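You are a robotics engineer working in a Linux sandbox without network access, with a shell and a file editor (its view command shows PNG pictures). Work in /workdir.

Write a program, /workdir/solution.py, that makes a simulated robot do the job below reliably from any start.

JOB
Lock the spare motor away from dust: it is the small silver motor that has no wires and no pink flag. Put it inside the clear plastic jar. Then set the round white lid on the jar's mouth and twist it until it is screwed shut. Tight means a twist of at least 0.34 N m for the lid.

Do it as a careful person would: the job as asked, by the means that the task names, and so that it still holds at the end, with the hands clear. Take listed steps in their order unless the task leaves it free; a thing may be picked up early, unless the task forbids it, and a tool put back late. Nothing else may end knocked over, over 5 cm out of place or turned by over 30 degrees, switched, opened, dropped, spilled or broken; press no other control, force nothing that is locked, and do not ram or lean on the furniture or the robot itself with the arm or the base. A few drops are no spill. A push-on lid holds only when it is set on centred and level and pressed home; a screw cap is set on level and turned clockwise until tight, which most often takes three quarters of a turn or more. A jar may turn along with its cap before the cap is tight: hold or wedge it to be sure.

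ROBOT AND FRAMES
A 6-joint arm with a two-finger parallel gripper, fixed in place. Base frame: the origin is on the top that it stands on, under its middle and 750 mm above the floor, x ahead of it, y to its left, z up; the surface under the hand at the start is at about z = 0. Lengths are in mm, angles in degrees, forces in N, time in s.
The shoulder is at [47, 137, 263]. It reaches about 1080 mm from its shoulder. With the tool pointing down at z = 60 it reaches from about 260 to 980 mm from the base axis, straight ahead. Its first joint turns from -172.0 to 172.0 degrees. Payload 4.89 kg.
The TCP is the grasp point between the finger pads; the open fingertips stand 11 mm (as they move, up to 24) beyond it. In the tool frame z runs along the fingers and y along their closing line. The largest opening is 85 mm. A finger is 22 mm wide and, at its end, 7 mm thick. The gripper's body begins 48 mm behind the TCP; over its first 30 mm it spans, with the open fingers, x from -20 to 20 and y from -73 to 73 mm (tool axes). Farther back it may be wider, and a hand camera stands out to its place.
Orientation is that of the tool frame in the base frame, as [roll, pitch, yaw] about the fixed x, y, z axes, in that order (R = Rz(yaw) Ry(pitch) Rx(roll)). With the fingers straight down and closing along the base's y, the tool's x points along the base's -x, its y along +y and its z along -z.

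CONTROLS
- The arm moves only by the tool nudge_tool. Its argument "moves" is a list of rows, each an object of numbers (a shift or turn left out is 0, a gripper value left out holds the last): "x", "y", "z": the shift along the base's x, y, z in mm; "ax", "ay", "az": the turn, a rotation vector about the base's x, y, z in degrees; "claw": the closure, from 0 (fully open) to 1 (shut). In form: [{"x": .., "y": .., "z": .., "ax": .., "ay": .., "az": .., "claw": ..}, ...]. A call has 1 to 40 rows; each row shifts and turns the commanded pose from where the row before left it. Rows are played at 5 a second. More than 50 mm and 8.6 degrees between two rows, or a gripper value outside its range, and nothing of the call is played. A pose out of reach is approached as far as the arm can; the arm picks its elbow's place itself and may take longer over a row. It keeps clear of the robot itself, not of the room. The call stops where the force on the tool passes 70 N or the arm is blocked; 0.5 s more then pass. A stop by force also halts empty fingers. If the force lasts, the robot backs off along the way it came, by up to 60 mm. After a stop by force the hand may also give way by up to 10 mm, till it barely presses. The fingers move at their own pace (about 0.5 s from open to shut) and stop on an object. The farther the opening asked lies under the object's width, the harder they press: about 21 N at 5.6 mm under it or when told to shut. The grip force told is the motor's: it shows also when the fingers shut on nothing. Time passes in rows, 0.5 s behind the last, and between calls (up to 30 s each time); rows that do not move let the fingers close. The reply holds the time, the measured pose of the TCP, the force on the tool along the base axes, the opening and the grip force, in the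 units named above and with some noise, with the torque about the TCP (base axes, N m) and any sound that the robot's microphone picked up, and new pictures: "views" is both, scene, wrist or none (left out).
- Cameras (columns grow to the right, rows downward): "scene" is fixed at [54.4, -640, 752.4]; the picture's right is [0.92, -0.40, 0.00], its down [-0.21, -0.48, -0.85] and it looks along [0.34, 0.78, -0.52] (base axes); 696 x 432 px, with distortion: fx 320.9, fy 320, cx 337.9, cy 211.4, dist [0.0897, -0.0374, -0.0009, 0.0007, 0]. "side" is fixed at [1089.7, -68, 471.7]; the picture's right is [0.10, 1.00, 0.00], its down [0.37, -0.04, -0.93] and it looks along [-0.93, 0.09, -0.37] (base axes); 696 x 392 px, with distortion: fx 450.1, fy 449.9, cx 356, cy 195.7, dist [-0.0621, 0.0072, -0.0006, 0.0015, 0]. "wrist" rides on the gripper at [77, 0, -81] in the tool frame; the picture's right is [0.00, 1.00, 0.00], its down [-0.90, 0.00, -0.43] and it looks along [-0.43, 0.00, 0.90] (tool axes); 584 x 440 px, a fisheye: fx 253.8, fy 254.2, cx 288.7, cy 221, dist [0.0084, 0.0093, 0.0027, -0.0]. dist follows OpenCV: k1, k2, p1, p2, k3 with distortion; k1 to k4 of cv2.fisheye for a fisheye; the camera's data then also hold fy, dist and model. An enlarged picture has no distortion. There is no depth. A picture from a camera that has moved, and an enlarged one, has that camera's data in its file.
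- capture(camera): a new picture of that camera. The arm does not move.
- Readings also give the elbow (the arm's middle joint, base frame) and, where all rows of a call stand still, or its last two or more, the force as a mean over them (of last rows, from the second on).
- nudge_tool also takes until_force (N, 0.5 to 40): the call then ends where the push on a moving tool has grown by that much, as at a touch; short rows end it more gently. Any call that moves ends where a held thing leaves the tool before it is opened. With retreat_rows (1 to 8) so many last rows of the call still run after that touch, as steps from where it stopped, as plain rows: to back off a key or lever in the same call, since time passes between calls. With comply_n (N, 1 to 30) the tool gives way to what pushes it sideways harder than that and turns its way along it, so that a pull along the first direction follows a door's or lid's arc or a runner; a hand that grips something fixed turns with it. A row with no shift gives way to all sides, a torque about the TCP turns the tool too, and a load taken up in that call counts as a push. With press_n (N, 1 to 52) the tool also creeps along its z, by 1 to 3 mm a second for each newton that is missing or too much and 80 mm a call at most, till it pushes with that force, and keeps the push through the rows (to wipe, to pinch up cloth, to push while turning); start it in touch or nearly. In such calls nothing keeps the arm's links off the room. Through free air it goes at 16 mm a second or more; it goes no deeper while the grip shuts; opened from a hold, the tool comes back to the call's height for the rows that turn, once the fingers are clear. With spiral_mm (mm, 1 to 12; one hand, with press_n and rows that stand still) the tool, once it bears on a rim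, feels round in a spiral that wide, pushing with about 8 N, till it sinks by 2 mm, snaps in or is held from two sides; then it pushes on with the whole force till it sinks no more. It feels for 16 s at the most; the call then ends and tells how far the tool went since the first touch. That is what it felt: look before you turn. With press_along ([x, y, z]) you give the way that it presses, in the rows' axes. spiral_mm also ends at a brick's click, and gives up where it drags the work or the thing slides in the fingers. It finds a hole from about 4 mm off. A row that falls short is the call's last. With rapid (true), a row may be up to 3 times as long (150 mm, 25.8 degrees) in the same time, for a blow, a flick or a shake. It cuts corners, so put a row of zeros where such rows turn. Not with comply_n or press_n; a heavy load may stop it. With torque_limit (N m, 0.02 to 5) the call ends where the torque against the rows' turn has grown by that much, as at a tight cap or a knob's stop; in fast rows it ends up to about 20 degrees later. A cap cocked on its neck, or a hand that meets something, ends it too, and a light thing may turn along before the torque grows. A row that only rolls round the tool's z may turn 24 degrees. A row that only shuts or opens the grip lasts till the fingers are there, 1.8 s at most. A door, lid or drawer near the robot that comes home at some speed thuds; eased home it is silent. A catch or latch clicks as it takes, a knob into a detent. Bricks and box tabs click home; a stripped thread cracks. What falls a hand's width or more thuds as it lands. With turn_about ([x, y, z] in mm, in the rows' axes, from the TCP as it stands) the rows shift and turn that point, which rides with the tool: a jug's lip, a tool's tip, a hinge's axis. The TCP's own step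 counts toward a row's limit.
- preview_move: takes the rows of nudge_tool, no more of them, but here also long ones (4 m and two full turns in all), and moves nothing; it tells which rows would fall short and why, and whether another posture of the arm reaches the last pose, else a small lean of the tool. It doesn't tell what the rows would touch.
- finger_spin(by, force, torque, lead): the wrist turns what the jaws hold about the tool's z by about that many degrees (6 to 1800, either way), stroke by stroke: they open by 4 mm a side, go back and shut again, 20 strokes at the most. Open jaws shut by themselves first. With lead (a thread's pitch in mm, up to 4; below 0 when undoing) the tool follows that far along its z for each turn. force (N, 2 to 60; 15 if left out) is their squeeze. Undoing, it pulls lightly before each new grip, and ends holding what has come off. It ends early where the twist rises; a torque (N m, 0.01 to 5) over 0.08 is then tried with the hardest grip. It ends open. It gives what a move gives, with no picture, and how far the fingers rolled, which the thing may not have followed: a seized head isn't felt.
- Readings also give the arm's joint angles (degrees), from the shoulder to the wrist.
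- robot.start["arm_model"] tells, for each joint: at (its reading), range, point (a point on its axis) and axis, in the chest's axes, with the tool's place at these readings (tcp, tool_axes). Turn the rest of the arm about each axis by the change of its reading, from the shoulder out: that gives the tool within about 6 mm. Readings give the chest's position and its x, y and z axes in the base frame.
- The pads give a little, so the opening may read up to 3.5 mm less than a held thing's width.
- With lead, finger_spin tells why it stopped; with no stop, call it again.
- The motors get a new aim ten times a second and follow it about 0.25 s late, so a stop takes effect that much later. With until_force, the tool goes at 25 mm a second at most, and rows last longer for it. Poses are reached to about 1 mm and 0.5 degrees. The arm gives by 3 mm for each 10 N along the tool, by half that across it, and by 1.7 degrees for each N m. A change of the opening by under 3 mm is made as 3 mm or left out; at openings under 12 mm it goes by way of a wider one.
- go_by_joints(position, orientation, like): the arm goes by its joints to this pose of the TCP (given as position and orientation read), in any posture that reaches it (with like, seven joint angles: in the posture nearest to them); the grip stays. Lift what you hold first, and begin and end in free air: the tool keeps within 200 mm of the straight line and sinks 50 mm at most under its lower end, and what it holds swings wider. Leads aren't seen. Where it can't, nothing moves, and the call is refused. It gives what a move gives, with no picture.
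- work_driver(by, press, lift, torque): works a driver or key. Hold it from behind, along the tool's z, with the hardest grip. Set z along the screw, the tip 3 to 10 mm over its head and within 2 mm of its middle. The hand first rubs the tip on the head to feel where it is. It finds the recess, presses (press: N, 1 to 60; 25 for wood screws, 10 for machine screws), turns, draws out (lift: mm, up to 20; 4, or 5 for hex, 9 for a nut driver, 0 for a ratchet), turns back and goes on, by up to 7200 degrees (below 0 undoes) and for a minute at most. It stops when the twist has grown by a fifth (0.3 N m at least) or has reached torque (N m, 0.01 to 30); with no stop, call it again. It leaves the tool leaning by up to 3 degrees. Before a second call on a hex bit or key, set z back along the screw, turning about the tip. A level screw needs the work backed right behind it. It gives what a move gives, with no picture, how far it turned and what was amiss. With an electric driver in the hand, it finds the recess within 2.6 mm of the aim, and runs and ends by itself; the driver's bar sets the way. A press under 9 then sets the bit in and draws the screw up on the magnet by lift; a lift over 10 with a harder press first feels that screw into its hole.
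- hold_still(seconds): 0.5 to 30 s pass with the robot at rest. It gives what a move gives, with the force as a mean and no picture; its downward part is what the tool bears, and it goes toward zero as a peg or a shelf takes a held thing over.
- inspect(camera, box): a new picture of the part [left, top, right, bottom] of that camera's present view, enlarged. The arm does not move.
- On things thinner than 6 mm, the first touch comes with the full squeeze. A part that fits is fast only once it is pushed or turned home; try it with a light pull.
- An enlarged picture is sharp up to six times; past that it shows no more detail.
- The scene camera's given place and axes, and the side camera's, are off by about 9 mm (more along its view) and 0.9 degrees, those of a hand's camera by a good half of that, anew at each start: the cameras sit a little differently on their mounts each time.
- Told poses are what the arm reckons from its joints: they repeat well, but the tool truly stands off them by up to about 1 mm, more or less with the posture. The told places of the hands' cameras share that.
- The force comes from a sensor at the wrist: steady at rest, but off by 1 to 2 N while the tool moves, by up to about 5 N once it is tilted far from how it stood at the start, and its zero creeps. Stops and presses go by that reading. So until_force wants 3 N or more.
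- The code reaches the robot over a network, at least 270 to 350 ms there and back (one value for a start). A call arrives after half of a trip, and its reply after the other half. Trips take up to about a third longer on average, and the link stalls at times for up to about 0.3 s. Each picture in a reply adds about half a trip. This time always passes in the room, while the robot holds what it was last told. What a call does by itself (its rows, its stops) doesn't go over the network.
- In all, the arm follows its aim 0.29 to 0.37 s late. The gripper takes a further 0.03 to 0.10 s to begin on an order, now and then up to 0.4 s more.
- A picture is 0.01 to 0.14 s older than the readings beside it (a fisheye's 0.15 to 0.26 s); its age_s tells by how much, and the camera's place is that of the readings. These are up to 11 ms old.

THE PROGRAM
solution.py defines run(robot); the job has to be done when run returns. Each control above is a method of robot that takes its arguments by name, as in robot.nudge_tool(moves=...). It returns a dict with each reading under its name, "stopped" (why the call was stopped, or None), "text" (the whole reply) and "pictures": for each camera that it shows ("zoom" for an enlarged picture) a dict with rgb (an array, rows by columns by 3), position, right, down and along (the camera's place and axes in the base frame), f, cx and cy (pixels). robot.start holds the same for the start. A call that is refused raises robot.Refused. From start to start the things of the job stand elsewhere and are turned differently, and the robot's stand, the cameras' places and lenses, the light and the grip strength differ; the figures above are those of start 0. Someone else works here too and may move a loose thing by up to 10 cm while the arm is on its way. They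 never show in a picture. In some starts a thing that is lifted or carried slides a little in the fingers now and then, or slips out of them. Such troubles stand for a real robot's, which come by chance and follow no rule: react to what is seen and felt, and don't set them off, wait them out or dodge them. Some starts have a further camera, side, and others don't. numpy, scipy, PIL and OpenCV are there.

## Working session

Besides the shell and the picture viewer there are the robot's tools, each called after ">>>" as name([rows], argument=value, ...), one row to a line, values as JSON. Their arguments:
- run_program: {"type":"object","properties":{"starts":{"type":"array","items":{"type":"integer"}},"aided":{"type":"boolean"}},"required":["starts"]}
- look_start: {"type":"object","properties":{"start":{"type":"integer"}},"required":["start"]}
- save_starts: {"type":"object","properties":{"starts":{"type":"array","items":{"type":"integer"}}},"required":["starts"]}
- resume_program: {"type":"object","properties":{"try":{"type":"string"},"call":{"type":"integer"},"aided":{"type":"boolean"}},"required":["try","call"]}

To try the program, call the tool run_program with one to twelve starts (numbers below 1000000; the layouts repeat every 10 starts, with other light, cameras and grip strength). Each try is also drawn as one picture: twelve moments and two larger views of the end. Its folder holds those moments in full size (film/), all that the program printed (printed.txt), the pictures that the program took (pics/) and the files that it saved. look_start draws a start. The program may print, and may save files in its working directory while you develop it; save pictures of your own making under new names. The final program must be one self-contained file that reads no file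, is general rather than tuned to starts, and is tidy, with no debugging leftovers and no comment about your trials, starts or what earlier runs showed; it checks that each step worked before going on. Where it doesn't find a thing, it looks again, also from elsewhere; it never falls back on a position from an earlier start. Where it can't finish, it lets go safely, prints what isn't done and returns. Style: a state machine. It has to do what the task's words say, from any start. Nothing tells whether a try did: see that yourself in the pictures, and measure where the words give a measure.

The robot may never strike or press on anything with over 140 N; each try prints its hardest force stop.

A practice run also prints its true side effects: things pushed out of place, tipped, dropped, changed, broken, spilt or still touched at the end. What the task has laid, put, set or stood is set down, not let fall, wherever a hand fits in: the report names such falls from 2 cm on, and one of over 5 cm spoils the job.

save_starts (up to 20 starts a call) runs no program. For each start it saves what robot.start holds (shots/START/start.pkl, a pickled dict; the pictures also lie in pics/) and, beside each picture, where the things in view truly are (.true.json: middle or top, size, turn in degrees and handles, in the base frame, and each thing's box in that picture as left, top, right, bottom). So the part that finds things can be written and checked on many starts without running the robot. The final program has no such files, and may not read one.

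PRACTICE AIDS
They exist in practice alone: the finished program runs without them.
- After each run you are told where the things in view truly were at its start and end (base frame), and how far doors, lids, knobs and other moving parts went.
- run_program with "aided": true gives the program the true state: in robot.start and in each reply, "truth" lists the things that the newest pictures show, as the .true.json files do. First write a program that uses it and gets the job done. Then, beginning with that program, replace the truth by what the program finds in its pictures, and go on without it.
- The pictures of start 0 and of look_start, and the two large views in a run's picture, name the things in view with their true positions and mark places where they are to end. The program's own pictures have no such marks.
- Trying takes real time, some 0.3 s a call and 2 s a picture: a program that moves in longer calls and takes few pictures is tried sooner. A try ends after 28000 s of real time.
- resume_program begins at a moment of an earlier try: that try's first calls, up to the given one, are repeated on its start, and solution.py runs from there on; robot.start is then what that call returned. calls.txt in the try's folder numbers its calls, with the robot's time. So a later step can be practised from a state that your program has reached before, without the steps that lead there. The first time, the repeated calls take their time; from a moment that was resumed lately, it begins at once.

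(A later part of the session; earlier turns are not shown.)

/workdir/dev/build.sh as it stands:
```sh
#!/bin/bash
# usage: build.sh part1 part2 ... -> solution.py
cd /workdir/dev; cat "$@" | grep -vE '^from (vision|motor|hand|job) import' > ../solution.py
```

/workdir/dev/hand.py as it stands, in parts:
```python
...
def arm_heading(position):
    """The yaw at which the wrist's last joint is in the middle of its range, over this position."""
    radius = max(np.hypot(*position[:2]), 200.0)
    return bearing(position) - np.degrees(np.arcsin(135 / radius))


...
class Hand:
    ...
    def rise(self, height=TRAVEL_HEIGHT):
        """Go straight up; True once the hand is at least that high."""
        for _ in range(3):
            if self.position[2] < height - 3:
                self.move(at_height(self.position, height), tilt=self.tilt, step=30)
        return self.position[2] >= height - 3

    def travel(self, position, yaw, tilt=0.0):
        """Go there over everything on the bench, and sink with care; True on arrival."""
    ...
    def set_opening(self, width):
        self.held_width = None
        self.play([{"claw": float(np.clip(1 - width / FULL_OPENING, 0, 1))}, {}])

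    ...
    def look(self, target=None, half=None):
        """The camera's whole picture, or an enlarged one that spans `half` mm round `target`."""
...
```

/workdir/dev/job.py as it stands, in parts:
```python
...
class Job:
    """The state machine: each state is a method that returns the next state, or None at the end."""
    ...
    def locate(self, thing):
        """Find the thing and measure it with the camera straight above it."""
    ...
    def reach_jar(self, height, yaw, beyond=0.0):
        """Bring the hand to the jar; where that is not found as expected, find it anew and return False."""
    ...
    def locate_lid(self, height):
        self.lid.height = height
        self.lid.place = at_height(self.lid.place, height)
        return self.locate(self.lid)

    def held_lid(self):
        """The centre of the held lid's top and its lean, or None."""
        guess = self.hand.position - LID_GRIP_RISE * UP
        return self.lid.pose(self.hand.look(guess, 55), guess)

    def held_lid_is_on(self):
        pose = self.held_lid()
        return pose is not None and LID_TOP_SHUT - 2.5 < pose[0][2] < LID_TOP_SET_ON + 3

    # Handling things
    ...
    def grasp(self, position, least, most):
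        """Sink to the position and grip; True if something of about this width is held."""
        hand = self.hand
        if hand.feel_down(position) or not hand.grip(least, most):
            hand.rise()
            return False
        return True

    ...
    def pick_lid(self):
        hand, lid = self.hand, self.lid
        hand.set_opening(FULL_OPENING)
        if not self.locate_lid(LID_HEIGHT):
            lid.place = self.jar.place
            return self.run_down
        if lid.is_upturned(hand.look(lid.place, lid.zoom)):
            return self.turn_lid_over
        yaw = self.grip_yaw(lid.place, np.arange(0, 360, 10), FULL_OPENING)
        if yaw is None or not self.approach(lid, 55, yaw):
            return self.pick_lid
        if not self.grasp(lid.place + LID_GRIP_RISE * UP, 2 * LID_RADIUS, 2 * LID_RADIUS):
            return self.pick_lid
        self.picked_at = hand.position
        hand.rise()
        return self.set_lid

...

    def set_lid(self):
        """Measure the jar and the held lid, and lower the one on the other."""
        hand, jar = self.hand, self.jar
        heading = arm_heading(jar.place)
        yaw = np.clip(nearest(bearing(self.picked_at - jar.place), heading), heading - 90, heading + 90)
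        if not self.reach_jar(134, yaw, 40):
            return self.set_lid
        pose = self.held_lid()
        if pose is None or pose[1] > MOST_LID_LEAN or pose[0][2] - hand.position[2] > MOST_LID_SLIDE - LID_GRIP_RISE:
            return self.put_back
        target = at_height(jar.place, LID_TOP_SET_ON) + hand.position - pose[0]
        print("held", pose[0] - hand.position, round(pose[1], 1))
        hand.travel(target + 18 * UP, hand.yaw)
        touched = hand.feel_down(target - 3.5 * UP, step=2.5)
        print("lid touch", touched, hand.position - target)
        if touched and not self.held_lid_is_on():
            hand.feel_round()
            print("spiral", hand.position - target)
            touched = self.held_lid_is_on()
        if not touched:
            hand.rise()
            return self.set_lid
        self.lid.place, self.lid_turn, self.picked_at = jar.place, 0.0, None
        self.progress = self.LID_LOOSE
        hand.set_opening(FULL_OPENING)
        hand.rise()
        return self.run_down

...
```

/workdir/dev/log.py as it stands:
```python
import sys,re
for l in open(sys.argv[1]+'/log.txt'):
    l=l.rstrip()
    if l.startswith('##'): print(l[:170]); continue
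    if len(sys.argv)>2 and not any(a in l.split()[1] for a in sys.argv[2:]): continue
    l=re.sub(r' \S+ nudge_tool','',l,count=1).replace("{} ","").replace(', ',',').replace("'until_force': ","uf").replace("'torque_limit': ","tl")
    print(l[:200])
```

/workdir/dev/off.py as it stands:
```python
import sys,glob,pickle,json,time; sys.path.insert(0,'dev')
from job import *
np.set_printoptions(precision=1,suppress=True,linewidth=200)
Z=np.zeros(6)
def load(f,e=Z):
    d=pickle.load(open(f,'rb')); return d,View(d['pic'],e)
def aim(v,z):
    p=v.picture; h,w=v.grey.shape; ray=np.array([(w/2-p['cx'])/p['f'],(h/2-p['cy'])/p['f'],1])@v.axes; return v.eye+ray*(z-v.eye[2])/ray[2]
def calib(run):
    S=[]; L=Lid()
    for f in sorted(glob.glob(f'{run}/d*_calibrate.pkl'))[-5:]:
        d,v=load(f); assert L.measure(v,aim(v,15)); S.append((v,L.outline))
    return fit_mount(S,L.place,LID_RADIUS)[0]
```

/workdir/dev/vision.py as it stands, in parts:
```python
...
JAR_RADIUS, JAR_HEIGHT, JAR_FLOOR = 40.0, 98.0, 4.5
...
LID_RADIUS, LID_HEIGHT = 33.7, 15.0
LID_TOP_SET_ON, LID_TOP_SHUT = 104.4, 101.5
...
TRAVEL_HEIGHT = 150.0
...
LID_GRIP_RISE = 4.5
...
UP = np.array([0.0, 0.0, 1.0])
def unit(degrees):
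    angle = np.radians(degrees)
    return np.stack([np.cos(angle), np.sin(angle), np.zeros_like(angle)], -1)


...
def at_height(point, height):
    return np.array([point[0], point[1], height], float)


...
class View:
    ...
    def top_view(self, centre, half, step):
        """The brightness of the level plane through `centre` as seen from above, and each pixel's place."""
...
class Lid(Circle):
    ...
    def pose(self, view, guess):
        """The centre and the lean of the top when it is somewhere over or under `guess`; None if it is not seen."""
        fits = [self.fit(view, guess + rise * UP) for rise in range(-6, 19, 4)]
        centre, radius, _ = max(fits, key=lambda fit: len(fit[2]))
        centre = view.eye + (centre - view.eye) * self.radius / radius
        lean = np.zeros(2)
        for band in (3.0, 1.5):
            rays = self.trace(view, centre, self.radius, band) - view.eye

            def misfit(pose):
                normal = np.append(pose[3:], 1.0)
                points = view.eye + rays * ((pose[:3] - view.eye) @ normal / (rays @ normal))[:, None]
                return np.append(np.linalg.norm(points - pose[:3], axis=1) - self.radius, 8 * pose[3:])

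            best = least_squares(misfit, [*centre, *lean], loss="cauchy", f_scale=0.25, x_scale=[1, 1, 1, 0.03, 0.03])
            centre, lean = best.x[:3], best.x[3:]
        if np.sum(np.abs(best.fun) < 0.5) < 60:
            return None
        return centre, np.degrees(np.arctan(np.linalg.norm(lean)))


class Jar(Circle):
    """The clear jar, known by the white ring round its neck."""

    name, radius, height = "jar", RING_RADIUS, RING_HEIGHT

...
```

>>> run_program(starts=[50,51,52,53,54,55,56,57,58,59], aided=true)

```text
start 50: the program ran to its end; ended at 207 s after 112 calls; force stops 0; side effects: none; picture: runs/036_start50/film.png
truly, at the start (base frame, mm): spare motor middle [369.0, 73.0, 8.0], turned -39.0 degrees; parts jar middle [299.0, -161.0, 49.0], turned -100.0 degrees; tape roll middle [430.0, 130.0, 5.0], turned 0.0 degrees; bottle cap middle [291.0, 171.0, 10.0], turned 90.0 degrees; bottle cap middle [291.0, 130.0, 10.0], turned 30.0 degrees; far small motor middle [554.0, 75.0, 8.0], turned -176.0 degrees; green and black wire middle [587.0, 130.0, 3.0]; blue and red wire middle [588.0, 129.0, 3.0]; blue and red wire middle [574.0, 96.0, 3.0]; green and black wire middle [573.0, 94.0, 4.0]; far gear motor middle [572.0, 86.0, 5.0], turned 176.0 degrees; wire spool middle [465.0, 375.0, 14.0], turned -40.0 degrees; left pad forward key middle [517.0, -2.0, 25.0], slid to -0.0 (shut 0.0, open 2.0); micro switch middle [296.0, 283.0, 5.0], turned -5.0 degrees; left pad outer key middle [504.0, -16.0, 25.0], slid to -0.0 (shut 0.0, open 2.0); card box lid middle [270.0, 300.0, 20.0], turned to -0.0 degrees (shut 0.0, open 125.0)
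truly, at the end (base frame, mm): spare motor middle [299.0, -160.0, 12.0], turned -156.0 degrees; parts jar middle [299.0, -163.0, 49.0], turned -114.0 degrees; lid middle [299.0, -163.0, 94.0], turned 92.0 degrees; left pad reverse key middle [519.0, -29.0, 25.0], slid to -0.0 (shut 0.0, open 2.0); left pad outer key middle [504.0, -16.0, 25.0], slid to -0.0 (shut 0.0, open 2.0); left pad inner key middle [532.0, -15.0, 25.0], slid to -0.0 (shut 0.0, open 2.0); left pad forward key middle [517.0, -2.0, 25.0], slid to -0.0 (shut 0.0, open 2.0); lithium cell middle [553.0, -40.0, 9.0], turned 6.0 degrees; remote control lid middle [550.0, -20.0, 20.0], turned to -0.0 degrees (shut 0.0, open 125.0); remote control middle [551.0, -18.0, 10.0], turned 6.0 degrees; right pad inner key middle [572.0, -9.0, 25.0], slid to -0.0 (shut 0.0, open 2.0); right pad reverse key middle [585.0, -22.0, 25.0], slid to -0.0 (shut 0.0, open 2.0); right pad forward key middle [583.0, 6.0, 25.0], slid to -0.0 (shut 0.0, open 2.0); right pad outer key middle [597.0, -7.0, 25.0], slid to -0.0 (shut 0.0, open 2.0); bottle cap middle [291.0, 130.0, 10.0], turned 30.0 degrees; far small motor flag middle [554.0, 70.0, 8.0], turned to 0.0 degrees (shut 0.0, open 360.0)
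truly, parts that move: left pad forward key slides from 0 (shut) to 2 (open) mm: -0 at the start, -0 to -0 on the way, -0 at the end; left pad outer key slides from 0 (shut) to 2 (open) mm: -0 at the start, -0 to -0 on the way, -0 at the end; card box lid turns from 0 (shut) to 125 (open) degrees: -0 at the start, -0 to -0 on the way, -0 at the end; left pad reverse key slides from 0 (shut) to 2 (open) mm: -0 at the start, -0 to -0 on the way, -0 at the end; left pad inner key slides from 0 (shut) to 2 (open) mm: -0 at the start, -0 to -0 on the way, -0 at the end; remote control lid turns from 0 (shut) to 125 (open) degrees: -0 at the start, -0 to -0 on the way, -0 at the end; right pad inner key slides from 0 (shut) to 2 (open) mm: -0 at the start, -0 to -0 on the way, -0 at the end; right pad reverse key slides from 0 (shut) to 2 (open) mm: -0 at the start, -0 to -0 on the way, -0 at the end
done

start 51: the program ran to its end; ended at 203 s after 113 calls; force stops 0; side effects: none; picture: runs/036_start51/film.png
truly, at the start (base frame, mm): spare motor middle [456.0, 73.0, 8.0], turned 145.0 degrees; parts jar middle [462.0, -311.0, 49.0], turned 84.0 degrees
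truly, at the end (base frame, mm): spare motor middle [464.0, -312.0, 12.0], turned 21.0 degrees; parts jar middle [463.0, -311.0, 49.0], turned 62.0 degrees; lid middle [463.0, -311.0, 94.0], turned 127.0 degrees; left pad reverse key middle [569.0, -29.0, 25.0], slid to -0.0 (shut 0.0, open 2.0); lithium cell middle [603.0, -40.0, 9.0], turned 6.0 degrees; left pad outer key middle [554.0, -16.0, 25.0], slid to -0.0 (shut 0.0, open 2.0); left pad inner key middle [582.0, -15.0, 25.0], slid to -0.0 (shut 0.0, open 2.0); remote control lid middle [600.0, -20.0, 20.0], turned to -0.0 degrees (shut 0.0, open 125.0); right pad reverse key middle [635.0, -22.0, 25.0], slid to -0.0 (shut 0.0, open 2.0); left pad forward key middle [567.0, -2.0, 25.0], slid to -0.0 (shut 0.0, open 2.0); remote control middle [601.0, -18.0, 10.0], turned 6.0 degrees; right pad inner key middle [622.0, -9.0, 25.0], slid to -0.0 (shut 0.0, open 2.0); right pad outer key middle [647.0, -7.0, 25.0], slid to -0.0 (shut 0.0, open 2.0)
truly, parts that move: left pad outer key slides from 0 (shut) to 2 (open) mm: -0 at the start, -0 to -0 on the way, -0 at the end; left pad reverse key slides from 0 (shut) to 2 (open) mm: -0 at the start, -0 to -0 on the way, -0 at the end; left pad forward key slides from 0 (shut) to 2 (open) mm: -0 at the start, -0 to -0 on the way, -0 at the end; left pad inner key slides from 0 (shut) to 2 (open) mm: -0 at the start, -0 to -0 on the way, -0 at the end; remote control lid turns from 0 (shut) to 125 (open) degrees: -0 at the start, -0 to -0 on the way, -0 at the end; right pad inner key slides from 0 (shut) to 2 (open) mm: -0 at the start, -0 to -0 on the way, -0 at the end; right pad reverse key slides from 0 (shut) to 2 (open) mm: -0 at the start, -0 to -0 on the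 way, -0 at the end; right pad forward key slides from 0 (shut) to 2 (open) mm: -0 at the start, -0 to -0 on the way, -0 at the end
done

start 52: the program ran to its end; ended at 204 s after 113 calls; force stops 0; side effects: none; picture: runs/036_start52/film.png
truly, at the start (base frame, mm): spare motor middle [479.0, 185.0, 8.0], turned -55.0 degrees; parts jar middle [300.0, -260.0, 49.0], turned -90.0 degrees; left pad forward key middle [517.0, -2.0, 25.0], slid to -0.0 (shut 0.0, open 2.0); left pad outer key middle [504.0, -16.0, 25.0], slid to -0.0 (shut 0.0, open 2.0); left pad inner key middle [532.0, -15.0, 25.0], slid to -0.0 (shut 0.0, open 2.0); right pad forward key middle [583.0, 6.0, 25.0], slid to -0.0 (shut 0.0, open 2.0); left pad reverse key middle [519.0, -29.0, 25.0], slid to -0.0 (shut 0.0, open 2.0); right pad inner key middle [572.0, -9.0, 25.0], slid to -0.0 (shut 0.0, open 2.0); far small motor middle [554.0, 75.0, 8.0], turned -176.0 degrees; far small motor flag middle [554.0, 70.0, 8.0], turned to 0.0 degrees (shut 0.0, open 360.0); remote control lid middle [550.0, -20.0, 20.0], turned to -0.0 degrees (shut 0.0, open 125.0); right pad outer key middle [597.0, -7.0, 25.0], slid to -0.0 (shut 0.0, open 2.0); right pad reverse key middle [585.0, -22.0, 25.0], slid to -0.0 (shut 0.0, open 2.0); far gear motor middle [572.0, 86.0, 5.0], turned 176.0 degrees; far gear motor flag middle [571.0, 63.0, 5.0], turned to -0.0 degrees (shut 0.0, open 360.0); green and black wire middle [573.0, 94.0, 4.0]
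truly, at the end (base frame, mm): spare motor middle [300.0, -262.0, 12.0], turned -171.0 degrees; parts jar middle [300.0, -263.0, 49.0], turned -111.0 degrees; lid middle [300.0, -263.0, 94.0], turned 109.0 degrees; left pad reverse key middle [519.0, -29.0, 25.0], slid to -0.0 (shut 0.0, open 2.0); left pad outer key middle [504.0, -16.0, 25.0], slid to -0.0 (shut 0.0, open 2.0); left pad inner key middle [532.0, -15.0, 25.0], slid to -0.0 (shut 0.0, open 2.0); lithium cell middle [553.0, -40.0, 9.0], turned 6.0 degrees; left pad forward key middle [517.0, -2.0, 25.0], slid to -0.0 (shut 0.0, open 2.0); remote control lid middle [550.0, -20.0, 20.0], turned to -0.0 degrees (shut 0.0, open 125.0); remote control middle [551.0, -18.0, 10.0], turned 6.0 degrees
truly, parts that move: left pad forward key slides from 0 (shut) to 2 (open) mm: -0 at the start, -0 to -0 on the way, -0 at the end; left pad outer key slides from 0 (shut) to 2 (open) mm: -0 at the start, -0 to -0 on the way, -0 at the end; left pad inner key slides from 0 (shut) to 2 (open) mm: -0 at the start, -0 to -0 on the way, -0 at the end; right pad forward key slides from 0 (shut) to 2 (open) mm: -0 at the start, -0 to -0 on the way, -0 at the end; left pad reverse key slides from 0 (shut) to 2 (open) mm: -0 at the start, -0 to -0 on the way, -0 at the end; right pad inner key slides from 0 (shut) to 2 (open) mm: -0 at the start, -0 to -0 on the way, -0 at the end; far small motor flag turns from 0 (shut) to 360 (open) degrees: 0 at the start, 0 to 0 on the way, 0 at the end; remote control lid turns from 0 (shut) to 125 (open) degrees: -0 at the start, -0 to -0 on the way, -0 at the end
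done

start 53: the program ran to its end; ended at 210 s after 114 calls; force stops 0; side effects: none; picture: runs/036_start53/film.png
truly, at the start (base frame, mm): spare motor middle [488.0, 1.0, 8.0], turned -21.0 degrees; parts jar middle [321.0, -109.0, 49.0], turned 9.0 degrees; wall lamp switch middle [470.0, 416.0, 559.0], turned to 12.0 degrees (shut -12.0, open 12.0); wire spool middle [515.0, 375.0, 14.0], turned -40.0 degrees; wire spool middle [450.0, 400.0, 14.0], turned -120.0 degrees; tape roll middle [480.0, 182.0, 5.0], turned 0.0 degrees; card box lid middle [320.0, 300.0, 20.0], turned to -0.0 degrees (shut 0.0, open 125.0); wire spool middle [630.0, 405.0, 14.0], turned 40.0 degrees; bottle cap middle [341.0, 171.0, 10.0], turned 90.0 degrees
truly, at the end (base frame, mm): spare motor middle [319.0, -106.0, 12.0], turned -155.0 degrees; parts jar middle [321.0, -108.0, 49.0], turned -14.0 degrees; lid middle [321.0, -108.0, 94.0], turned 89.0 degrees; left pad outer key middle [554.0, -16.0, 25.0], slid to -0.0 (shut 0.0, open 2.0); left pad reverse key middle [569.0, -29.0, 25.0], slid to -0.0 (shut 0.0, open 2.0); left pad forward key middle [567.0, -2.0, 25.0], slid to -0.0 (shut 0.0, open 2.0); left pad inner key middle [582.0, -15.0, 25.0], slid to -0.0 (shut 0.0, open 2.0); remote control lid middle [600.0, -20.0, 20.0], turned to -0.0 degrees (shut 0.0, open 125.0); lithium cell middle [603.0, -40.0, 9.0], turned 6.0 degrees; remote control middle [601.0, -18.0, 10.0], turned 6.0 degrees; right pad inner key middle [622.0, -9.0, 25.0], slid to -0.0 (shut 0.0, open 2.0); right pad reverse key middle [635.0, -22.0, 25.0], slid to -0.0 (shut 0.0, open 2.0); bottle cap middle [341.0, 130.0, 10.0], turned 30.0 degrees; right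 pad forward key middle [633.0, 6.0, 25.0], slid to -0.0 (shut 0.0, open 2.0); right pad outer key middle [647.0, -7.0, 25.0], slid to -0.0 (shut 0.0, open 2.0); bottle cap middle [287.0, 130.0, 10.0], turned 0.0 degrees
truly, parts that move: wall lamp switch turns from -12 (shut) to 12 (open) degrees: 12 at the start, 12 to 12 on the way, 12 at the end; card box lid turns from 0 (shut) to 125 (open) degrees: -0 at the start, -0 to -0 on the way, -0 at the end; left pad outer key slides from 0 (shut) to 2 (open) mm: -0 at the start, -0 to -0 on the way, -0 at the end; left pad reverse key slides from 0 (shut) to 2 (open) mm: -0 at the start, -0 to -0 on the way, -0 at the end; left pad forward key slides from 0 (shut) to 2 (open) mm: -0 at the start, -0 to -0 on the way, -0 at the end; left pad inner key slides from 0 (shut) to 2 (open) mm: -0 at the start, -0 to -0 on the way, -0 at the end; remote control lid turns from 0 (shut) to 125 (open) degrees: -0 at the start, -0 to -0 on the way, -0 at the end; right pad inner key slides from 0 (shut) to 2 (open) mm: -0 at the start, -0 to -0 on the way, -0 at the end
done

start 54: the program ran to its end; ended at 254 s after 130 calls; force stops 0; side effects: none; picture: runs/036_start54/film.png
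truly, at the start (base frame, mm): spare motor middle [409.0, 59.0, 8.0], turned -59.0 degrees; parts jar middle [287.0, -205.0, 49.0], turned -3.0 degrees; wire spool middle [515.0, 375.0, 14.0], turned -40.0 degrees; wire spool middle [700.0, 350.0, 14.0], turned 120.0 degrees; wire spool middle [630.0, 405.0, 14.0], turned 40.0 degrees; green and black wire middle [637.0, 130.0, 3.0]; blue and red wire middle [638.0, 129.0, 3.0]; tape roll middle [418.0, 250.0, 5.0], turned 0.0 degrees; blue and red wire middle [624.0, 96.0, 3.0]; cell charger plug middle [850.0, 438.0, 150.0], turned 0.0 degrees; green and black wire middle [623.0, 94.0, 4.0]; far gear motor middle [622.0, 86.0, 5.0], turned 176.0 degrees; wire spool middle [450.0, 400.0, 14.0], turned -120.0 degrees; far small motor middle [604.0, 75.0, 8.0], turned -176.0 degrees; right pad forward key middle [633.0, 6.0, 25.0], slid to -0.0 (shut 0.0, open 2.0); left pad forward key middle [567.0, -2.0, 25.0], slid to -0.0 (shut 0.0, open 2.0)
truly, at the end (base frame, mm): spare motor middle [294.0, -213.0, 12.0], turned -169.0 degrees; parts jar middle [290.0, -204.0, 49.0], turned -18.0 degrees; lid middle [290.0, -204.0, 94.0], turned 107.0 degrees; left pad outer key middle [554.0, -16.0, 25.0], slid to -0.0 (shut 0.0, open 2.0); left pad reverse key middle [569.0, -29.0, 25.0], slid to -0.0 (shut 0.0, open 2.0); left pad forward key middle [567.0, -2.0, 25.0], slid to -0.0 (shut 0.0, open 2.0); left pad inner key middle [582.0, -15.0, 25.0], slid to -0.0 (shut 0.0, open 2.0); lithium cell middle [603.0, -40.0, 9.0], turned 6.0 degrees; remote control lid middle [600.0, -20.0, 20.0], turned to -0.0 degrees (shut 0.0, open 125.0); remote control middle [601.0, -18.0, 10.0], turned 6.0 degrees
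truly, parts that move: right pad forward key slides from 0 (shut) to 2 (open) mm: -0 at the start, -0 to -0 on the way, -0 at the end; left pad forward key slides from 0 (shut) to 2 (open) mm: -0 at the start, -0 to -0 on the way, -0 at the end; left pad outer key slides from 0 (shut) to 2 (open) mm: -0 at the start, -0 to -0 on the way, -0 at the end; left pad reverse key slides from 0 (shut) to 2 (open) mm: -0 at the start, -0 to -0 on the way, -0 at the end; left pad inner key slides from 0 (shut) to 2 (open) mm: -0 at the start, -0 to -0 on the way, -0 at the end; remote control lid turns from 0 (shut) to 125 (open) degrees: -0 at the start, -0 to -0 on the way, -0 at the end; right pad inner key slides from 0 (shut) to 2 (open) mm: -0 at the start, -0 to -0 on the way, -0 at the end; right pad reverse key slides from 0 (shut) to 2 (open) mm: -0 at the start, -0 to -0 on the way, -0 at the end
done

start 55: the program ran to its end; ended at 234 s after 128 calls; force stops 0; side effects: none; picture: runs/036_start55/film.png
truly, at the start (base frame, mm): spare motor middle [486.0, 54.0, 8.0], turned -19.0 degrees; parts jar middle [369.0, -205.0, 49.0], turned -147.0 degrees; left pad outer key middle [554.0, -16.0, 25.0], slid to -0.0 (shut 0.0, open 2.0); left pad forward key middle [567.0, -2.0, 25.0], slid to -0.0 (shut 0.0, open 2.0); left pad reverse key middle [569.0, -29.0, 25.0], slid to -0.0 (shut 0.0, open 2.0); left pad inner key middle [582.0, -15.0, 25.0], slid to -0.0 (shut 0.0, open 2.0); remote control lid middle [600.0, -20.0, 20.0], turned to -0.0 degrees (shut 0.0, open 125.0); right pad inner key middle [622.0, -9.0, 25.0], slid to -0.0 (shut 0.0, open 2.0); right pad forward key middle [633.0, 6.0, 25.0], slid to -0.0 (shut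 0.0, open 2.0); bottle cap middle [341.0, 130.0, 10.0], turned 30.0 degrees; right pad reverse key middle [635.0, -22.0, 25.0], slid to -0.0 (shut 0.0, open 2.0); lithium cell middle [603.0, -40.0, 9.0], turned 6.0 degrees; remote control middle [601.0, -18.0, 10.0], turned 6.0 degrees; tape roll middle [480.0, 155.0, 5.0], turned 0.0 degrees; right pad outer key middle [647.0, -7.0, 25.0], slid to -0.0 (shut 0.0, open 2.0); far small motor middle [604.0, 75.0, 8.0], turned -176.0 degrees
truly, at the end (base frame, mm): spare motor middle [386.0, -192.0, 14.0], turned 35.0 degrees; parts jar middle [368.0, -205.0, 49.0], turned -160.0 degrees; lid middle [368.0, -205.0, 94.0], turned 107.0 degrees; left pad reverse key middle [569.0, -29.0, 25.0], slid to -0.0 (shut 0.0, open 2.0); left pad outer key middle [554.0, -16.0, 25.0], slid to -0.0 (shut 0.0, open 2.0); left pad inner key middle [582.0, -15.0, 25.0], slid to -0.0 (shut 0.0, open 2.0); left pad forward key middle [567.0, -2.0, 25.0], slid to -0.0 (shut 0.0, open 2.0); lithium cell middle [603.0, -40.0, 9.0], turned 6.0 degrees; remote control lid middle [600.0, -20.0, 20.0], turned to -0.0 degrees (shut 0.0, open 125.0); remote control middle [601.0, -18.0, 10.0], turned 6.0 degrees; right pad reverse key middle [635.0, -22.0, 25.0], slid to -0.0 (shut 0.0, open 2.0); right pad inner key middle [622.0, -9.0, 25.0], slid to -0.0 (shut 0.0, open 2.0); right pad outer key middle [647.0, -7.0, 25.0], slid to -0.0 (shut 0.0, open 2.0); right pad forward key middle [633.0, 6.0, 25.0], slid to -0.0 (shut 0.0, open 2.0)
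truly, parts that move: left pad outer key slides from 0 (shut) to 2 (open) mm: -0 at the start, -0 to -0 on the way, -0 at the end; left pad forward key slides from 0 (shut) to 2 (open) mm: -0 at the start, -0 to -0 on the way, -0 at the end; left pad reverse key slides from 0 (shut) to 2 (open) mm: -0 at the start, -0 to -0 on the way, -0 at the end; left pad inner key slides from 0 (shut) to 2 (open) mm: -0 at the start, -0 to -0 on the way, -0 at the end; remote control lid turns from 0 (shut) to 125 (open) degrees: -0 at the start, -0 to -0 on the way, -0 at the end; right pad inner key slides from 0 (shut) to 2 (open) mm: -0 at the start, -0 to -0 on the way, -0 at the end; right pad forward key slides from 0 (shut) to 2 (open) mm: -0 at the start, -0 to -0 on the way, -0 at the end; right pad reverse key slides from 0 (shut) to 2 (open) mm: -0 at the start, -0 to -0 on the way, -0 at the end
done

start 56: the program ran to its end; ended at 226 s after 127 calls; force stops 0; side effects: none; picture: runs/036_start56/film.png
truly, at the start (base frame, mm): spare motor middle [419.0, -58.0, 8.0], turned 84.0 degrees; parts jar middle [256.0, -213.0, 49.0], turned 57.0 degrees; left pad reverse key middle [469.0, -29.0, 25.0], slid to -0.0 (shut 0.0, open 2.0); left pad inner key middle [482.0, -15.0, 25.0], slid to -0.0 (shut 0.0, open 2.0); left pad outer key middle [454.0, -16.0, 25.0], slid to -0.0 (shut 0.0, open 2.0); right pad reverse key middle [535.0, -22.0, 25.0], slid to -0.0 (shut 0.0, open 2.0); left pad forward key middle [467.0, -2.0, 25.0], slid to -0.0 (shut 0.0, open 2.0); right pad inner key middle [522.0, -9.0, 25.0], slid to -0.0 (shut 0.0, open 2.0); remote control lid middle [500.0, -20.0, 20.0], turned to -0.0 degrees (shut 0.0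, open 125.0); right pad outer key middle [547.0, -7.0, 25.0], slid to -0.0 (shut 0.0, open 2.0); right pad forward key middle [533.0, 6.0, 25.0], slid to -0.0 (shut 0.0, open 2.0); lithium cell middle [503.0, -40.0, 9.0], turned 6.0 degrees; remote control middle [501.0, -18.0, 10.0], turned 6.0 degrees; lid middle [550.0, -210.0, 8.0], turned 0.0 degrees; near small motor middle [567.0, 31.0, 8.0], turned -172.0 degrees; far small motor flag middle [504.0, 70.0, 8.0], turned to 0.0 degrees (shut 0.0, open 360.0)
truly, at the end (base frame, mm): spare motor middle [257.0, -214.0, 12.0], turned 4.0 degrees; parts jar middle [257.0, -213.0, 49.0], turned 35.0 degrees; lid middle [257.0, -213.0, 94.0], turned 100.0 degrees; left pad reverse key middle [469.0, -29.0, 25.0], slid to -0.0 (shut 0.0, open 2.0); left pad outer key middle [454.0, -16.0, 25.0], slid to -0.0 (shut 0.0, open 2.0); left pad inner key middle [482.0, -15.0, 25.0], slid to -0.0 (shut 0.0, open 2.0); left pad forward key middle [467.0, -2.0, 25.0], slid to -0.0 (shut 0.0, open 2.0); lithium cell middle [503.0, -40.0, 9.0], turned 6.0 degrees; remote control lid middle [500.0, -20.0, 20.0], turned to -0.0 degrees (shut 0.0, open 125.0); remote control middle [501.0, -18.0, 10.0], turned 6.0 degrees; right pad reverse key middle [535.0, -22.0, 25.0], slid to -0.0 (shut 0.0, open 2.0); right pad inner key middle [522.0, -9.0, 25.0], slid to -0.0 (shut 0.0, open 2.0); right pad outer key middle [547.0, -7.0, 25.0], slid to -0.0 (shut 0.0, open 2.0); right pad forward key middle [533.0, 6.0, 25.0], slid to -0.0 (shut 0.0, open 2.0)
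truly, parts that move: left pad reverse key slides from 0 (shut) to 2 (open) mm: -0 at the start, -0 to -0 on the way, -0 at the end; left pad inner key slides from 0 (shut) to 2 (open) mm: -0 at the start, -0 to -0 on the way, -0 at the end; left pad outer key slides from 0 (shut) to 2 (open) mm: -0 at the start, -0 to -0 on the way, -0 at the end; right pad reverse key slides from 0 (shut) to 2 (open) mm: -0 at the start, -0 to -0 on the way, -0 at the end; left pad forward key slides from 0 (shut) to 2 (open) mm: -0 at the start, -0 to -0 on the way, -0 at the end; right pad inner key slides from 0 (shut) to 2 (open) mm: -0 at the start, -0 to -0 on the way, -0 at the end; remote control lid turns from 0 (shut) to 125 (open) degrees: -0 at the start, -0 to -0 on the way, -0 at the end; right pad outer key slides from 0 (shut) to 2 (open) mm: -0 at the start, -0 to -0 on the way, -0 at the end
done

start 57: the program ran to its end; ended at 202 s after 115 calls; force stops 0; side effects: none; picture: runs/036_start57/film.png
truly, at the start (base frame, mm): spare motor middle [375.0, -50.0, 8.0], turned -137.0 degrees; parts jar middle [364.0, -214.0, 49.0], turned -103.0 degrees
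truly, at the end (base frame, mm): spare motor middle [365.0, -215.0, 12.0], turned -153.0 degrees; parts jar middle [366.0, -215.0, 49.0], turned -117.0 degrees; lid middle [366.0, -215.0, 94.0], turned 106.0 degrees; left pad reverse key middle [569.0, -29.0, 25.0], slid to -0.0 (shut 0.0, open 2.0); left pad outer key middle [554.0, -16.0, 25.0], slid to -0.0 (shut 0.0, open 2.0); left pad inner key middle [582.0, -15.0, 25.0], slid to -0.0 (shut 0.0, open 2.0); left pad forward key middle [567.0, -2.0, 25.0], slid to -0.0 (shut 0.0, open 2.0); lithium cell middle [603.0, -40.0, 9.0], turned 6.0 degrees; remote control lid middle [600.0, -20.0, 20.0], turned to -0.0 degrees (shut 0.0, open 125.0); remote control middle [601.0, -18.0, 10.0], turned 6.0 degrees; right pad reverse key middle [635.0, -22.0, 25.0], slid to -0.0 (shut 0.0, open 2.0); right pad inner key middle [622.0, -9.0, 25.0], slid to -0.0 (shut 0.0, open 2.0); right pad outer key middle [647.0, -7.0, 25.0], slid to -0.0 (shut 0.0, open 2.0); right pad forward key middle [633.0, 6.0, 25.0], slid to -0.0 (shut 0.0, open 2.0)
truly, parts that move: left pad outer key slides from 0 (shut) to 2 (open) mm: -0 at the start, -0 to -0 on the way, -0 at the end; left pad reverse key slides from 0 (shut) to 2 (open) mm: -0 at the start, -0 to -0 on the way, -0 at the end; left pad forward key slides from 0 (shut) to 2 (open) mm: -0 at the start, -0 to -0 on the way, -0 at the end; left pad inner key slides from 0 (shut) to 2 (open) mm: -0 at the start, -0 to -0 on the way, -0 at the end; remote control lid turns from 0 (shut) to 125 (open) degrees: -0 at the start, -0 to -0 on the way, -0 at the end; right pad inner key slides from 0 (shut) to 2 (open) mm: -0 at the start, -0 to -0 on the way, -0 at the end; right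 pad reverse key slides from 0 (shut) to 2 (open) mm: -0 at the start, -0 to -0 on the way, -0 at the end; right pad forward key slides from 0 (shut) to 2 (open) mm: -0 at the start, -0 to -0 on the way, -0 at the end
done

start 58: the program ran to its end; ended at 202 s after 115 calls; force stops 0; side effects: none; picture: runs/036_start58/film.png
truly, at the start (base frame, mm): spare motor middle [536.0, -90.0, 8.0], turned 169.0 degrees; parts jar middle [425.0, -214.0, 49.0], turned -95.0 degrees
truly, at the end (base frame, mm): spare motor middle [424.0, -212.0, 12.0], turned -150.0 degrees; parts jar middle [427.0, -215.0, 49.0], turned -114.0 degrees; lid middle [427.0, -215.0, 94.0], turned 109.0 degrees; left pad reverse key middle [519.0, -29.0, 25.0], slid to -0.0 (shut 0.0, open 2.0); left pad outer key middle [504.0, -16.0, 25.0], slid to -0.0 (shut 0.0, open 2.0); lithium cell middle [553.0, -40.0, 9.0], turned 6.0 degrees; left pad inner key middle [532.0, -15.0, 25.0], slid to -0.0 (shut 0.0, open 2.0); remote control lid middle [550.0, -20.0, 20.0], turned to -0.0 degrees (shut 0.0, open 125.0); right pad reverse key middle [585.0, -22.0, 25.0], slid to -0.0 (shut 0.0, open 2.0); left pad forward key middle [517.0, -2.0, 25.0], slid to -0.0 (shut 0.0, open 2.0); right pad inner key middle [572.0, -9.0, 25.0], slid to -0.0 (shut 0.0, open 2.0); remote control middle [551.0, -18.0, 10.0], turned 6.0 degrees; right pad outer key middle [597.0, -7.0, 25.0], slid to -0.0 (shut 0.0, open 2.0); right pad forward key middle [583.0, 6.0, 25.0], slid to -0.0 (shut 0.0, open 2.0); near small motor flag middle [617.0, 26.0, 8.0], turned to -0.0 degrees (shut 0.0, open 360.0); near small motor middle [617.0, 31.0, 8.0], turned -172.0 degrees
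truly, parts that move: left pad outer key slides from 0 (shut) to 2 (open) mm: -0 at the start, -0 to -0 on the way, -0 at the end; left pad reverse key slides from 0 (shut) to 2 (open) mm: -0 at the start, -0 to -0 on the way, -0 at the end; left pad forward key slides from 0 (shut) to 2 (open) mm: -0 at the start, -0 to -0 on the way, -0 at the end; left pad inner key slides from 0 (shut) to 2 (open) mm: -0 at the start, -0 to -0 on the way, -0 at the end; remote control lid turns from 0 (shut) to 125 (open) degrees: -0 at the start, -0 to -0 on the way, -0 at the end; right pad inner key slides from 0 (shut) to 2 (open) mm: -0 at the start, -0 to -0 on the way, -0 at the end; right pad reverse key slides from 0 (shut) to 2 (open) mm: -0 at the start, -0 to -0 on the way, -0 at the end; right pad forward key slides from 0 (shut) to 2 (open) mm: -0 at the start, -0 to -0 on the way, -0 at the end
done

start 59: the program ran to its end; ended at 233 s after 128 calls; force stops 0; side effects: none; picture: runs/036_start59/film.png
truly, at the start (base frame, mm): spare motor middle [408.0, 184.0, 8.0], turned -58.0 degrees; parts jar middle [276.0, -206.0, 49.0], turned 12.0 degrees; lid middle [600.0, -210.0, 8.0], turned 0.0 degrees; left pad reverse key middle [519.0, -29.0, 25.0], slid to -0.0 (shut 0.0, open 2.0)
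truly, at the end (base frame, mm): spare motor middle [270.0, -204.0, 12.0], turned -163.0 degrees; parts jar middle [276.0, -207.0, 49.0], turned -4.0 degrees; lid middle [276.0, -207.0, 94.0], turned 100.0 degrees; left pad reverse key middle [519.0, -29.0, 25.0], slid to -0.0 (shut 0.0, open 2.0); left pad outer key middle [504.0, -16.0, 25.0], slid to -0.0 (shut 0.0, open 2.0); left pad inner key middle [532.0, -15.0, 25.0], slid to -0.0 (shut 0.0, open 2.0); left pad forward key middle [517.0, -2.0, 25.0], slid to -0.0 (shut 0.0, open 2.0); lithium cell middle [553.0, -40.0, 9.0], turned 6.0 degrees; remote control lid middle [550.0, -20.0, 20.0], turned to -0.0 degrees (shut 0.0, open 125.0); remote control middle [551.0, -18.0, 10.0], turned 6.0 degrees; right pad inner key middle [572.0, -9.0, 25.0], slid to -0.0 (shut 0.0, open 2.0); right pad reverse key middle [585.0, -22.0, 25.0], slid to -0.0 (shut 0.0, open 2.0); right pad forward key middle [583.0, 6.0, 25.0], slid to -0.0 (shut 0.0, open 2.0); right pad outer key middle [597.0, -7.0, 25.0], slid to -0.0 (shut 0.0, open 2.0)
truly, parts that move: left pad reverse key slides from 0 (shut) to 2 (open) mm: -0 at the start, -0 to -0 on the way, -0 at the end; left pad outer key slides from 0 (shut) to 2 (open) mm: -0 at the start, -0 to -0 on the way, -0 at the end; left pad forward key slides from 0 (shut) to 2 (open) mm: -0 at the start, -0 to -0 on the way, -0 at the end; left pad inner key slides from 0 (shut) to 2 (open) mm: -0 at the start, -0 to -0 on the way, -0 at the end; remote control lid turns from 0 (shut) to 125 (open) degrees: -0 at the start, -0 to -0 on the way, -0 at the end; right pad inner key slides from 0 (shut) to 2 (open) mm: -0 at the start, -0 to -0 on the way, -0 at the end; right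 pad reverse key slides from 0 (shut) to 2 (open) mm: -0 at the start, -0 to -0 on the way, -0 at the end; right pad forward key slides from 0 (shut) to 2 (open) mm: -0 at the start, -0 to -0 on the way, -0 at the end
done
```

```bash
cd /workdir; python dev/sum.py 036 | cut -c1-420
```

```text
036_start50 .. [held [ 0. 0.5 -1.7] 0.3] [lid touch True [-0. -0.5 0. ]] rundow [turned 250 False] tig [tighten touch [-0.5 -0.3 -0.3]] [proof True 0.3] chelid [done] | run:0/0 tig:247/-3 che:271/-14
036_start51 .. [held [ 0.6 1.5 -5.1] 1.5] [lid touch True [-0.2 0.3 -0.7]] rundow [turned 256 False] tig [tighten touch [-0.8 0.1 0. ]] [proof True 0.4] chelid [done] | run:0/0 tig:246/-11 che:269/-22
036_start52 .. [held [ 0.3 -1.1 -5.5] 0.8] [lid touch True [ 0. -0.5 -0.7]] rundow [turned 249 False] tig [tighten touch [ 0.1 -0.6 0. ]] [proof True 0.5] chelid [done] | run:0/0 tig:245/-3 che:263/-21
036_start53 .. [held [ 0.1 -0.3 -3.7] 0.7] [lid touch True [ 0.3 0.1 -0.2]] rundow [turned 249 False] tig [tighten touch [ 0.2 -0.1 -0.1]] [proof True 0.2] chelid [done] | run:0/0 tig:246/-2 che:261/-22
036_start54 cal finthi picmot picmot putmot chemot piclid setlid [held [ 0.3 -0.4 -5.6] 1.0] [lid touch True [-0. 0.2 7.8]] [spiral [ 0.8 0.1 -0.4]] rundow [turned 248 False] tig [tighten touch [-0.6 -0.1 -0.4]] [proof True 0.5] chelid [done] | run:0/0 tig:245/-3 che:265/-15
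036_start55 cal finthi picmot picmot putmot chemot piclid setlid [held [ 0.2 0.3 -5.5] 0.5] [lid touch True [-0.2 -0.2 0.1]] rundow [turned 248 False] tig [tighten touch [-0.5 0. -0.1]] [proof True 0.7] chelid [done] | run:0/0 tig:245/-3 che:269/-12
036_start56 cal finthi picmot picmot putmot chemot piclid setlid [held [ 0. -0.9 -2.9] 0.5] [lid touch True [ 0.3 -0.3 -0.3]] rundow [turned 250 False] tig [tighten touch [0.1 0. 0.2]] [proof True 0.8] chelid [done] | run:0/0 tig:245/-4 che:264/-22
036_start57 .. [held [-0.1 -1.2 -5.1] 0.8] [lid touch True [-0. -0.8 -0.1]] rundow [turned 250 False] tig [tighten touch [-0.4 -0.4 0.1]] [proof True 0.6] chelid [done] | run:0/0 tig:245/-5 che:270/-14
036_start58 .. [held [ 0.2 -0.6 -4.6] 1.3] [lid touch True [ 0.6 -0.4 0.7]] rundow [turned 249 False] tig [tighten touch [-0.7 0.8 0.2]] [proof True 0.4] chelid [done] | run:0/0 tig:244/-4 che:262/-19
036_start59 cal finthi picmot picmot putmot chemot piclid setlid [held [-0.1 -0.3 -4.4] 0.6] [lid touch True [-0.2 -0.4 0.2]] rundow [turned 249 False] tig [tighten touch [-1.3 -0.4 0. ]] [proof True 0.2] chelid [done] | run:0/0 tig:245/-4 che:270/-16
```

```bash
cd /workdir/dev; python - <<'EOF'
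def sub(f,a,b):
    s=open(f).read(); assert s.count(a)==1,(f,a,s.count(a)); open(f,'w').write(s.replace(a,b))
sub('job.py','''            lid.place = self.jar.place
            return self.run_down
        if lid.is_upturned''','''            return self.retake_lid
        if lid.is_upturned''')
sub('job.py','''    def set_lid(self):''','''    def retake_lid(self):
        """Look for a stray lid on the jar; unless it sits right there, take it back to the bench."""
        hand, lid = self.hand, self.lid
        on_bench, lid.place = lid.place, self.jar.place
        pose = self.locate_lid(LID_TOP_SET_ON + 4) and lid.pose(hand.look(lid.place, lid.zoom), lid.place - 6 * UP)
        if pose and lid.sits_on_jar(pose):
            self.progress = self.LID_LOOSE
            return self.run_down
        lid.place = on_bench
        if pose and hand.travel(at_height(pose[0], TRAVEL_HEIGHT), arm_heading(pose[0])):
            if self.grasp(pose[0] + (LID_GRIP_RISE + 3) * UP, 2 * LID_RADIUS, 2 * LID_RADIUS):
                self.picked_at = on_bench
                hand.rise()
                return self.put_back
        return self.pick_lid

    def set_lid(self):''')
sub('job.py','''        pose = self.held_lid()
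        return pose is not None and LID_TOP_SHUT - 2.5 < pose[0][2] < LID_TOP_SET_ON + 3
''','''        return self.lid.sits_on_jar(self.held_lid())
''')
sub('vision.py','''        return centre, np.degrees(np.arctan(np.linalg.norm(lean)))
''','''        return centre, np.degrees(np.arctan(np.linalg.norm(lean)))

    @staticmethod
    def sits_on_jar(pose):
        """Whether the top is as low as it is with the lid over the jar's neck."""
        return pose is not None and LID_TOP_SHUT - 2.5 < pose[0][2] < LID_TOP_SET_ON + 3
''')
EOF
cat > drop_lid.py <<'EOF'


MOST_VISITS = 30
_set = Job.set_lid
_offsets = [(40, 20), (26, 0), (17, 90), (11, 200), (6, 300), (3, 100)]


def set_lid(self):
    hand, jar = self.hand, self.jar
    if not _offsets:
        return _set(self)
    self.reach_jar(134, 0, 40)
    d, way = _offsets.pop(0)
    hand.travel(at_height(jar.place + d * unit(way), 130), hand.yaw)
    hand.set_opening(85)
    hand.rise(200)
    hand.look()
    L, J = hand.robot.truth["lid"], hand.robot.truth["parts jar"]
    print("dropped", d, np.array(L["centre"]) - at_height(J["centre"], 0), L["tilt"])
    self.picked_at = None
    return self.put_back


def find_things(self):
    self.locate(self.jar)
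    self.progress = 1
    return self.pick_lid


Job.set_lid, Job.find_things = set_lid, find_things
EOF
./build.sh vision.py hand.py job.py drop_lid.py spy.py
```

```text
(no output)
```

>>> run_program(starts=[57], aided=true)

```text
start 57: the program ran to its end; ended at 666 s after 423 calls; force stops 0; side effects: none; picture: runs/037_start57/film.png
truly, at the start (base frame, mm): spare motor middle [375.0, -50.0, 8.0], turned -137.0 degrees; parts jar middle [364.0, -214.0, 49.0], turned -103.0 degrees
truly, at the end (base frame, mm): spare motor middle [368.0, -50.0, 8.0], turned -138.0 degrees; parts jar middle [363.0, -216.0, 49.0], turned -115.0 degrees; lid middle [363.0, -216.0, 94.0], turned -46.0 degrees; spare motor shaft middle [380.0, -64.0, 8.0], turned to 0.9 degrees (shut 0.0, open 360.0); left pad reverse key middle [569.0, -29.0, 25.0], slid to -0.0 (shut 0.0, open 2.0); left pad outer key middle [554.0, -16.0, 25.0], slid to -0.0 (shut 0.0, open 2.0); left pad inner key middle [582.0, -15.0, 25.0], slid to -0.0 (shut 0.0, open 2.0); left pad forward key middle [567.0, -2.0, 25.0], slid to -0.0 (shut 0.0, open 2.0); lithium cell middle [603.0, -40.0, 9.0], turned 6.0 degrees; remote control lid middle [600.0, -20.0, 20.0], turned to -0.0 degrees (shut 0.0, open 125.0); remote control middle [601.0, -18.0, 10.0], turned 6.0 degrees; right pad reverse key middle [635.0, -22.0, 25.0], slid to -0.0 (shut 0.0, open 2.0); right pad inner key middle [622.0, -9.0, 25.0], slid to -0.0 (shut 0.0, open 2.0); right pad outer key middle [647.0, -7.0, 25.0], slid to -0.0 (shut 0.0, open 2.0); right pad forward key middle [633.0, 6.0, 25.0], slid to -0.0 (shut 0.0, open 2.0)
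truly, parts that move: left pad outer key slides from 0 (shut) to 2 (open) mm: -0 at the start, -0 to -0 on the way, -0 at the end; left pad reverse key slides from 0 (shut) to 2 (open) mm: -0 at the start, -0 to -0 on the way, -0 at the end; left pad forward key slides from 0 (shut) to 2 (open) mm: -0 at the start, -0 to -0 on the way, -0 at the end; left pad inner key slides from 0 (shut) to 2 (open) mm: -0 at the start, -0 to -0 on the way, -0 at the end; remote control lid turns from 0 (shut) to 125 (open) degrees: -0 at the start, -0 to -0 on the way, -0 at the end; right pad inner key slides from 0 (shut) to 2 (open) mm: -0 at the start, -0 to -0 on the way, -0 at the end; right pad reverse key slides from 0 (shut) to 2 (open) mm: -0 at the start, -0 to -0 on the way, -0 at the end; right pad forward key slides from 0 (shut) to 2 (open) mm: -0 at the start, -0 to -0 on the way, -0 at the end
not found: lid
not found: lid
done
```

```bash
cd /workdir; python dev/sum.py 037 | cut -c1-2000
```

```text
037_start57 cal finthi piclid setlid [dropped 40 [119. 37. 8.] 180] putbac piclid turlidove piclid setlid [dropped 26 [165. -23. 8.] 180] putbac piclid turlidove piclid setlid [dropped 17 [ 33. 130. 16.] 165] putbac piclid turlidove piclid setlid [dropped 11 [-102. -53. 8.] 180] putbac piclid turlidove piclid setlid [dropped 6 [ 6. -9. 101.] 22] putbac piclid [not found: lid] retlid putbac piclid setlid [dropped 3 [ 0. 0. 97.] 0] putbac piclid [not found: lid] retlid rundow [turned 249 False] tig [tighten touch [ 0.2 -0.7 0. ]] [proof True 0.3] chelid [done] | run:0/0 tig:244/-4 che:270/-12
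```

```bash
cd /workdir; cat > dev/t14.py <<'EOF'
import sys; sys.path.insert(0,'dev')
from off import *
def area(J,view,th=0.35):
    top, points = view.top_view(at_height(J.place, JAR_FLOOR + 10), 36, 1.0)
    floor = np.linalg.norm(points[..., :2] - J.place[:2], axis=-1) < 36
    bright = np.uint8(floor & (top > np.nanmedian(top[floor]) + th))
    return int(cv2.morphologyEx(bright, cv2.MORPH_OPEN, np.ones((3, 3))).sum())
for run in sorted(glob.glob(f'runs/{sys.argv[1]}_*')):
    e=calib(run); out=[]
    for tag in ('find_things','check_motor'):
        f=sorted(glob.glob(run+f'/d*_{tag}.pkl'))[-1]
        d,v=load(f,e); J=Jar(); J.place=at_height(d['truth']['parts jar']['centre'],83.4)
        out.append([area(J,v,t) for t in (0.25,0.35,0.5)])
    print(run[5:],out)
EOF
python dev/t14.py 036; python dev/log.py runs/036_start54 pick_motor | sed -n 3,26p | cut -c1-150
```

```text
036_start50 [[73, 0, 0], [408, 375, 336]]
036_start51 [[18, 0, 0], [422, 392, 317]]
036_start52 [[0, 0, 0], [404, 377, 332]]
036_start53 [[712, 0, 0], [394, 374, 330]]
036_start54 [[1541, 485, 0], [375, 320, 277]]
036_start55 [[39, 0, 0], [484, 453, 411]]
036_start56 [[575, 0, 0], [384, 365, 325]]
036_start57 [[676, 0, 0], [415, 375, 336]]
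036_start58 [[0, 0, 0], [411, 373, 336]]
036_start59 [[1429, 394, 0], [396, 370, 326]]
## state: pick motor
33 9 t 51.7 p [485.6,45.5,149.4] o [-180.0,-0.2,169.3] F [0.7,-0.2,-0.1] Tz 0.02 w 85.1 0.1 j6 -1.4
34 2 t 53.1 p [486.5,44.9,150.2] o [180.0,0.3,169.4] F [1.4,-0.8,-0.4] Tz 0.02 w 85.1 0.0 j6 -1.7
36 2 t 55.8 p [486.5,44.9,150.2] o [180.0,0.3,169.4] F [1.4,-1.1,-0.3] Tz 0.02 w 35.6 0.0 j6 -1.7
37 6 t 58.1 p [412.3,59.1,149.9] o [179.7,-0.1,-150.0] F [1.6,-0.3,0.2] Tz 0.01 w 35.6 0.0 j6 -42.6
38 17 {uf8} t 62.5 p [412.3,59.4,65.0] o [-179.6,-0.3,-150.1] F [0.5,0.2,-0.3] Tz 0.02 w 35.6 0.0 j6 -42.1
39 1 t 63.8 p [412.3,59.5,65.0] o [-179.6,-0.3,-150.1] F [0.9,-0.1,-0.5] Tz 0.02 w 35.6 0.2 j6 -42.1
40 10 {uf4.0} t 66.7 p [412.4,59.5,25.9] o [180.0,0.1,-150.1] F [0.5,-1.2,0.4] Tz 0.02 w 35.6 0.0 j6 -42.4
41 2 t 68.6 p [412.4,59.5,25.9] o [180.0,0.1,-150.1] F [1.1,-0.9,0.1] Tz 0.02 w 0.0 28.1 j6 -42.4
42 2 t 70.3 p [412.3,59.5,25.8] o [180.0,0.1,-150.1] F [0.7,-1.0,0.3] Tz 0.02 w 36.1 0.1 j6 -42.4
43 6 t 72.4 p [411.7,59.6,150.5] o [180.0,0.1,-150.1] F [0.6,0.2,-1.7] Tz 0.01 w 36.1 0.1 j6 -42.4
## state: pick motor
44 6 t 74.6 p [486.8,43.9,150.2] o [-180.0,-0.5,169.2] F [-0.1,0.0,0.1] Tz 0.0 w 36.1 0.2 j6 -1.5
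45 2 t 76.0 p [486.1,44.0,149.2] o [-179.9,0.1,169.3] F [0.0,-0.1,0.2] Tz 0.02 w 36.1 0.1 j6 -1.5
46 pick_motor TRUTH {'spare motor': ([344.0,26.0,8.0],-59.0,0)}
49 3 t 79.9 p [419.2,2.0,150.1] o [179.8,0.3,161.0] F [1.8,-0.1,-0.4] Tz 0.01 w 36.1 0.2 j6 -2.7
50 2 t 81.3 p [418.8,1.3,149.9] o [179.9,-0.3,161.5] F [1.0,-0.3,0.5] Tz 0.01 w 36.1 0.1 j6 -3.3
52 2 t 83.8 p [418.9,1.3,149.9] o [179.9,-0.3,161.5] F [1.0,-0.4,0.4] Tz 0.0 w 54.8 0.0 j6 -3.3
53 5 t 85.8 p [355.5,28.3,150.0] o [179.9,-23.8,-175.5] F [0.4,0.4,0.5] Tz 0.02 w 54.8 0.1 j6 -17.7
54 18 {uf8} t 90.5 p [355.7,27.9,65.6] o [-179.7,-23.8,-175.7] F [0.2,0.3,0.0] Tz 0.03 w 54.8 0.1 j6 -17.3
55 1 t 91.7 p [355.7,27.9,65.7] o [-179.7,-23.8,-175.7] F [0.4,-0.2,0.0] Tz -0.01 w 54.8 0.0 j6 -17.3
56 10 {uf4.0} t 94.7 p [355.6,28.1,27.5] o [-179.7,-23.8,-175.7] F [1.5,0.8,0.3] Tz 0.05 w 54.8 0.0 j6 -17.3
57 2 t 96.6 p [356.2,28.0,28.3] o [179.9,-23.7,-175.6] F [1.0,-0.2,1.4] Tz -0.01 w 20.0 34.8 j6 -17.6
58 6 t 98.8 p [355.7,28.2,148.7] o [-180.0,-23.7,-175.6] F [0.6,-0.1,-1.3] Tz -0.03 w 20.0 34.5 j6 -17.6
```

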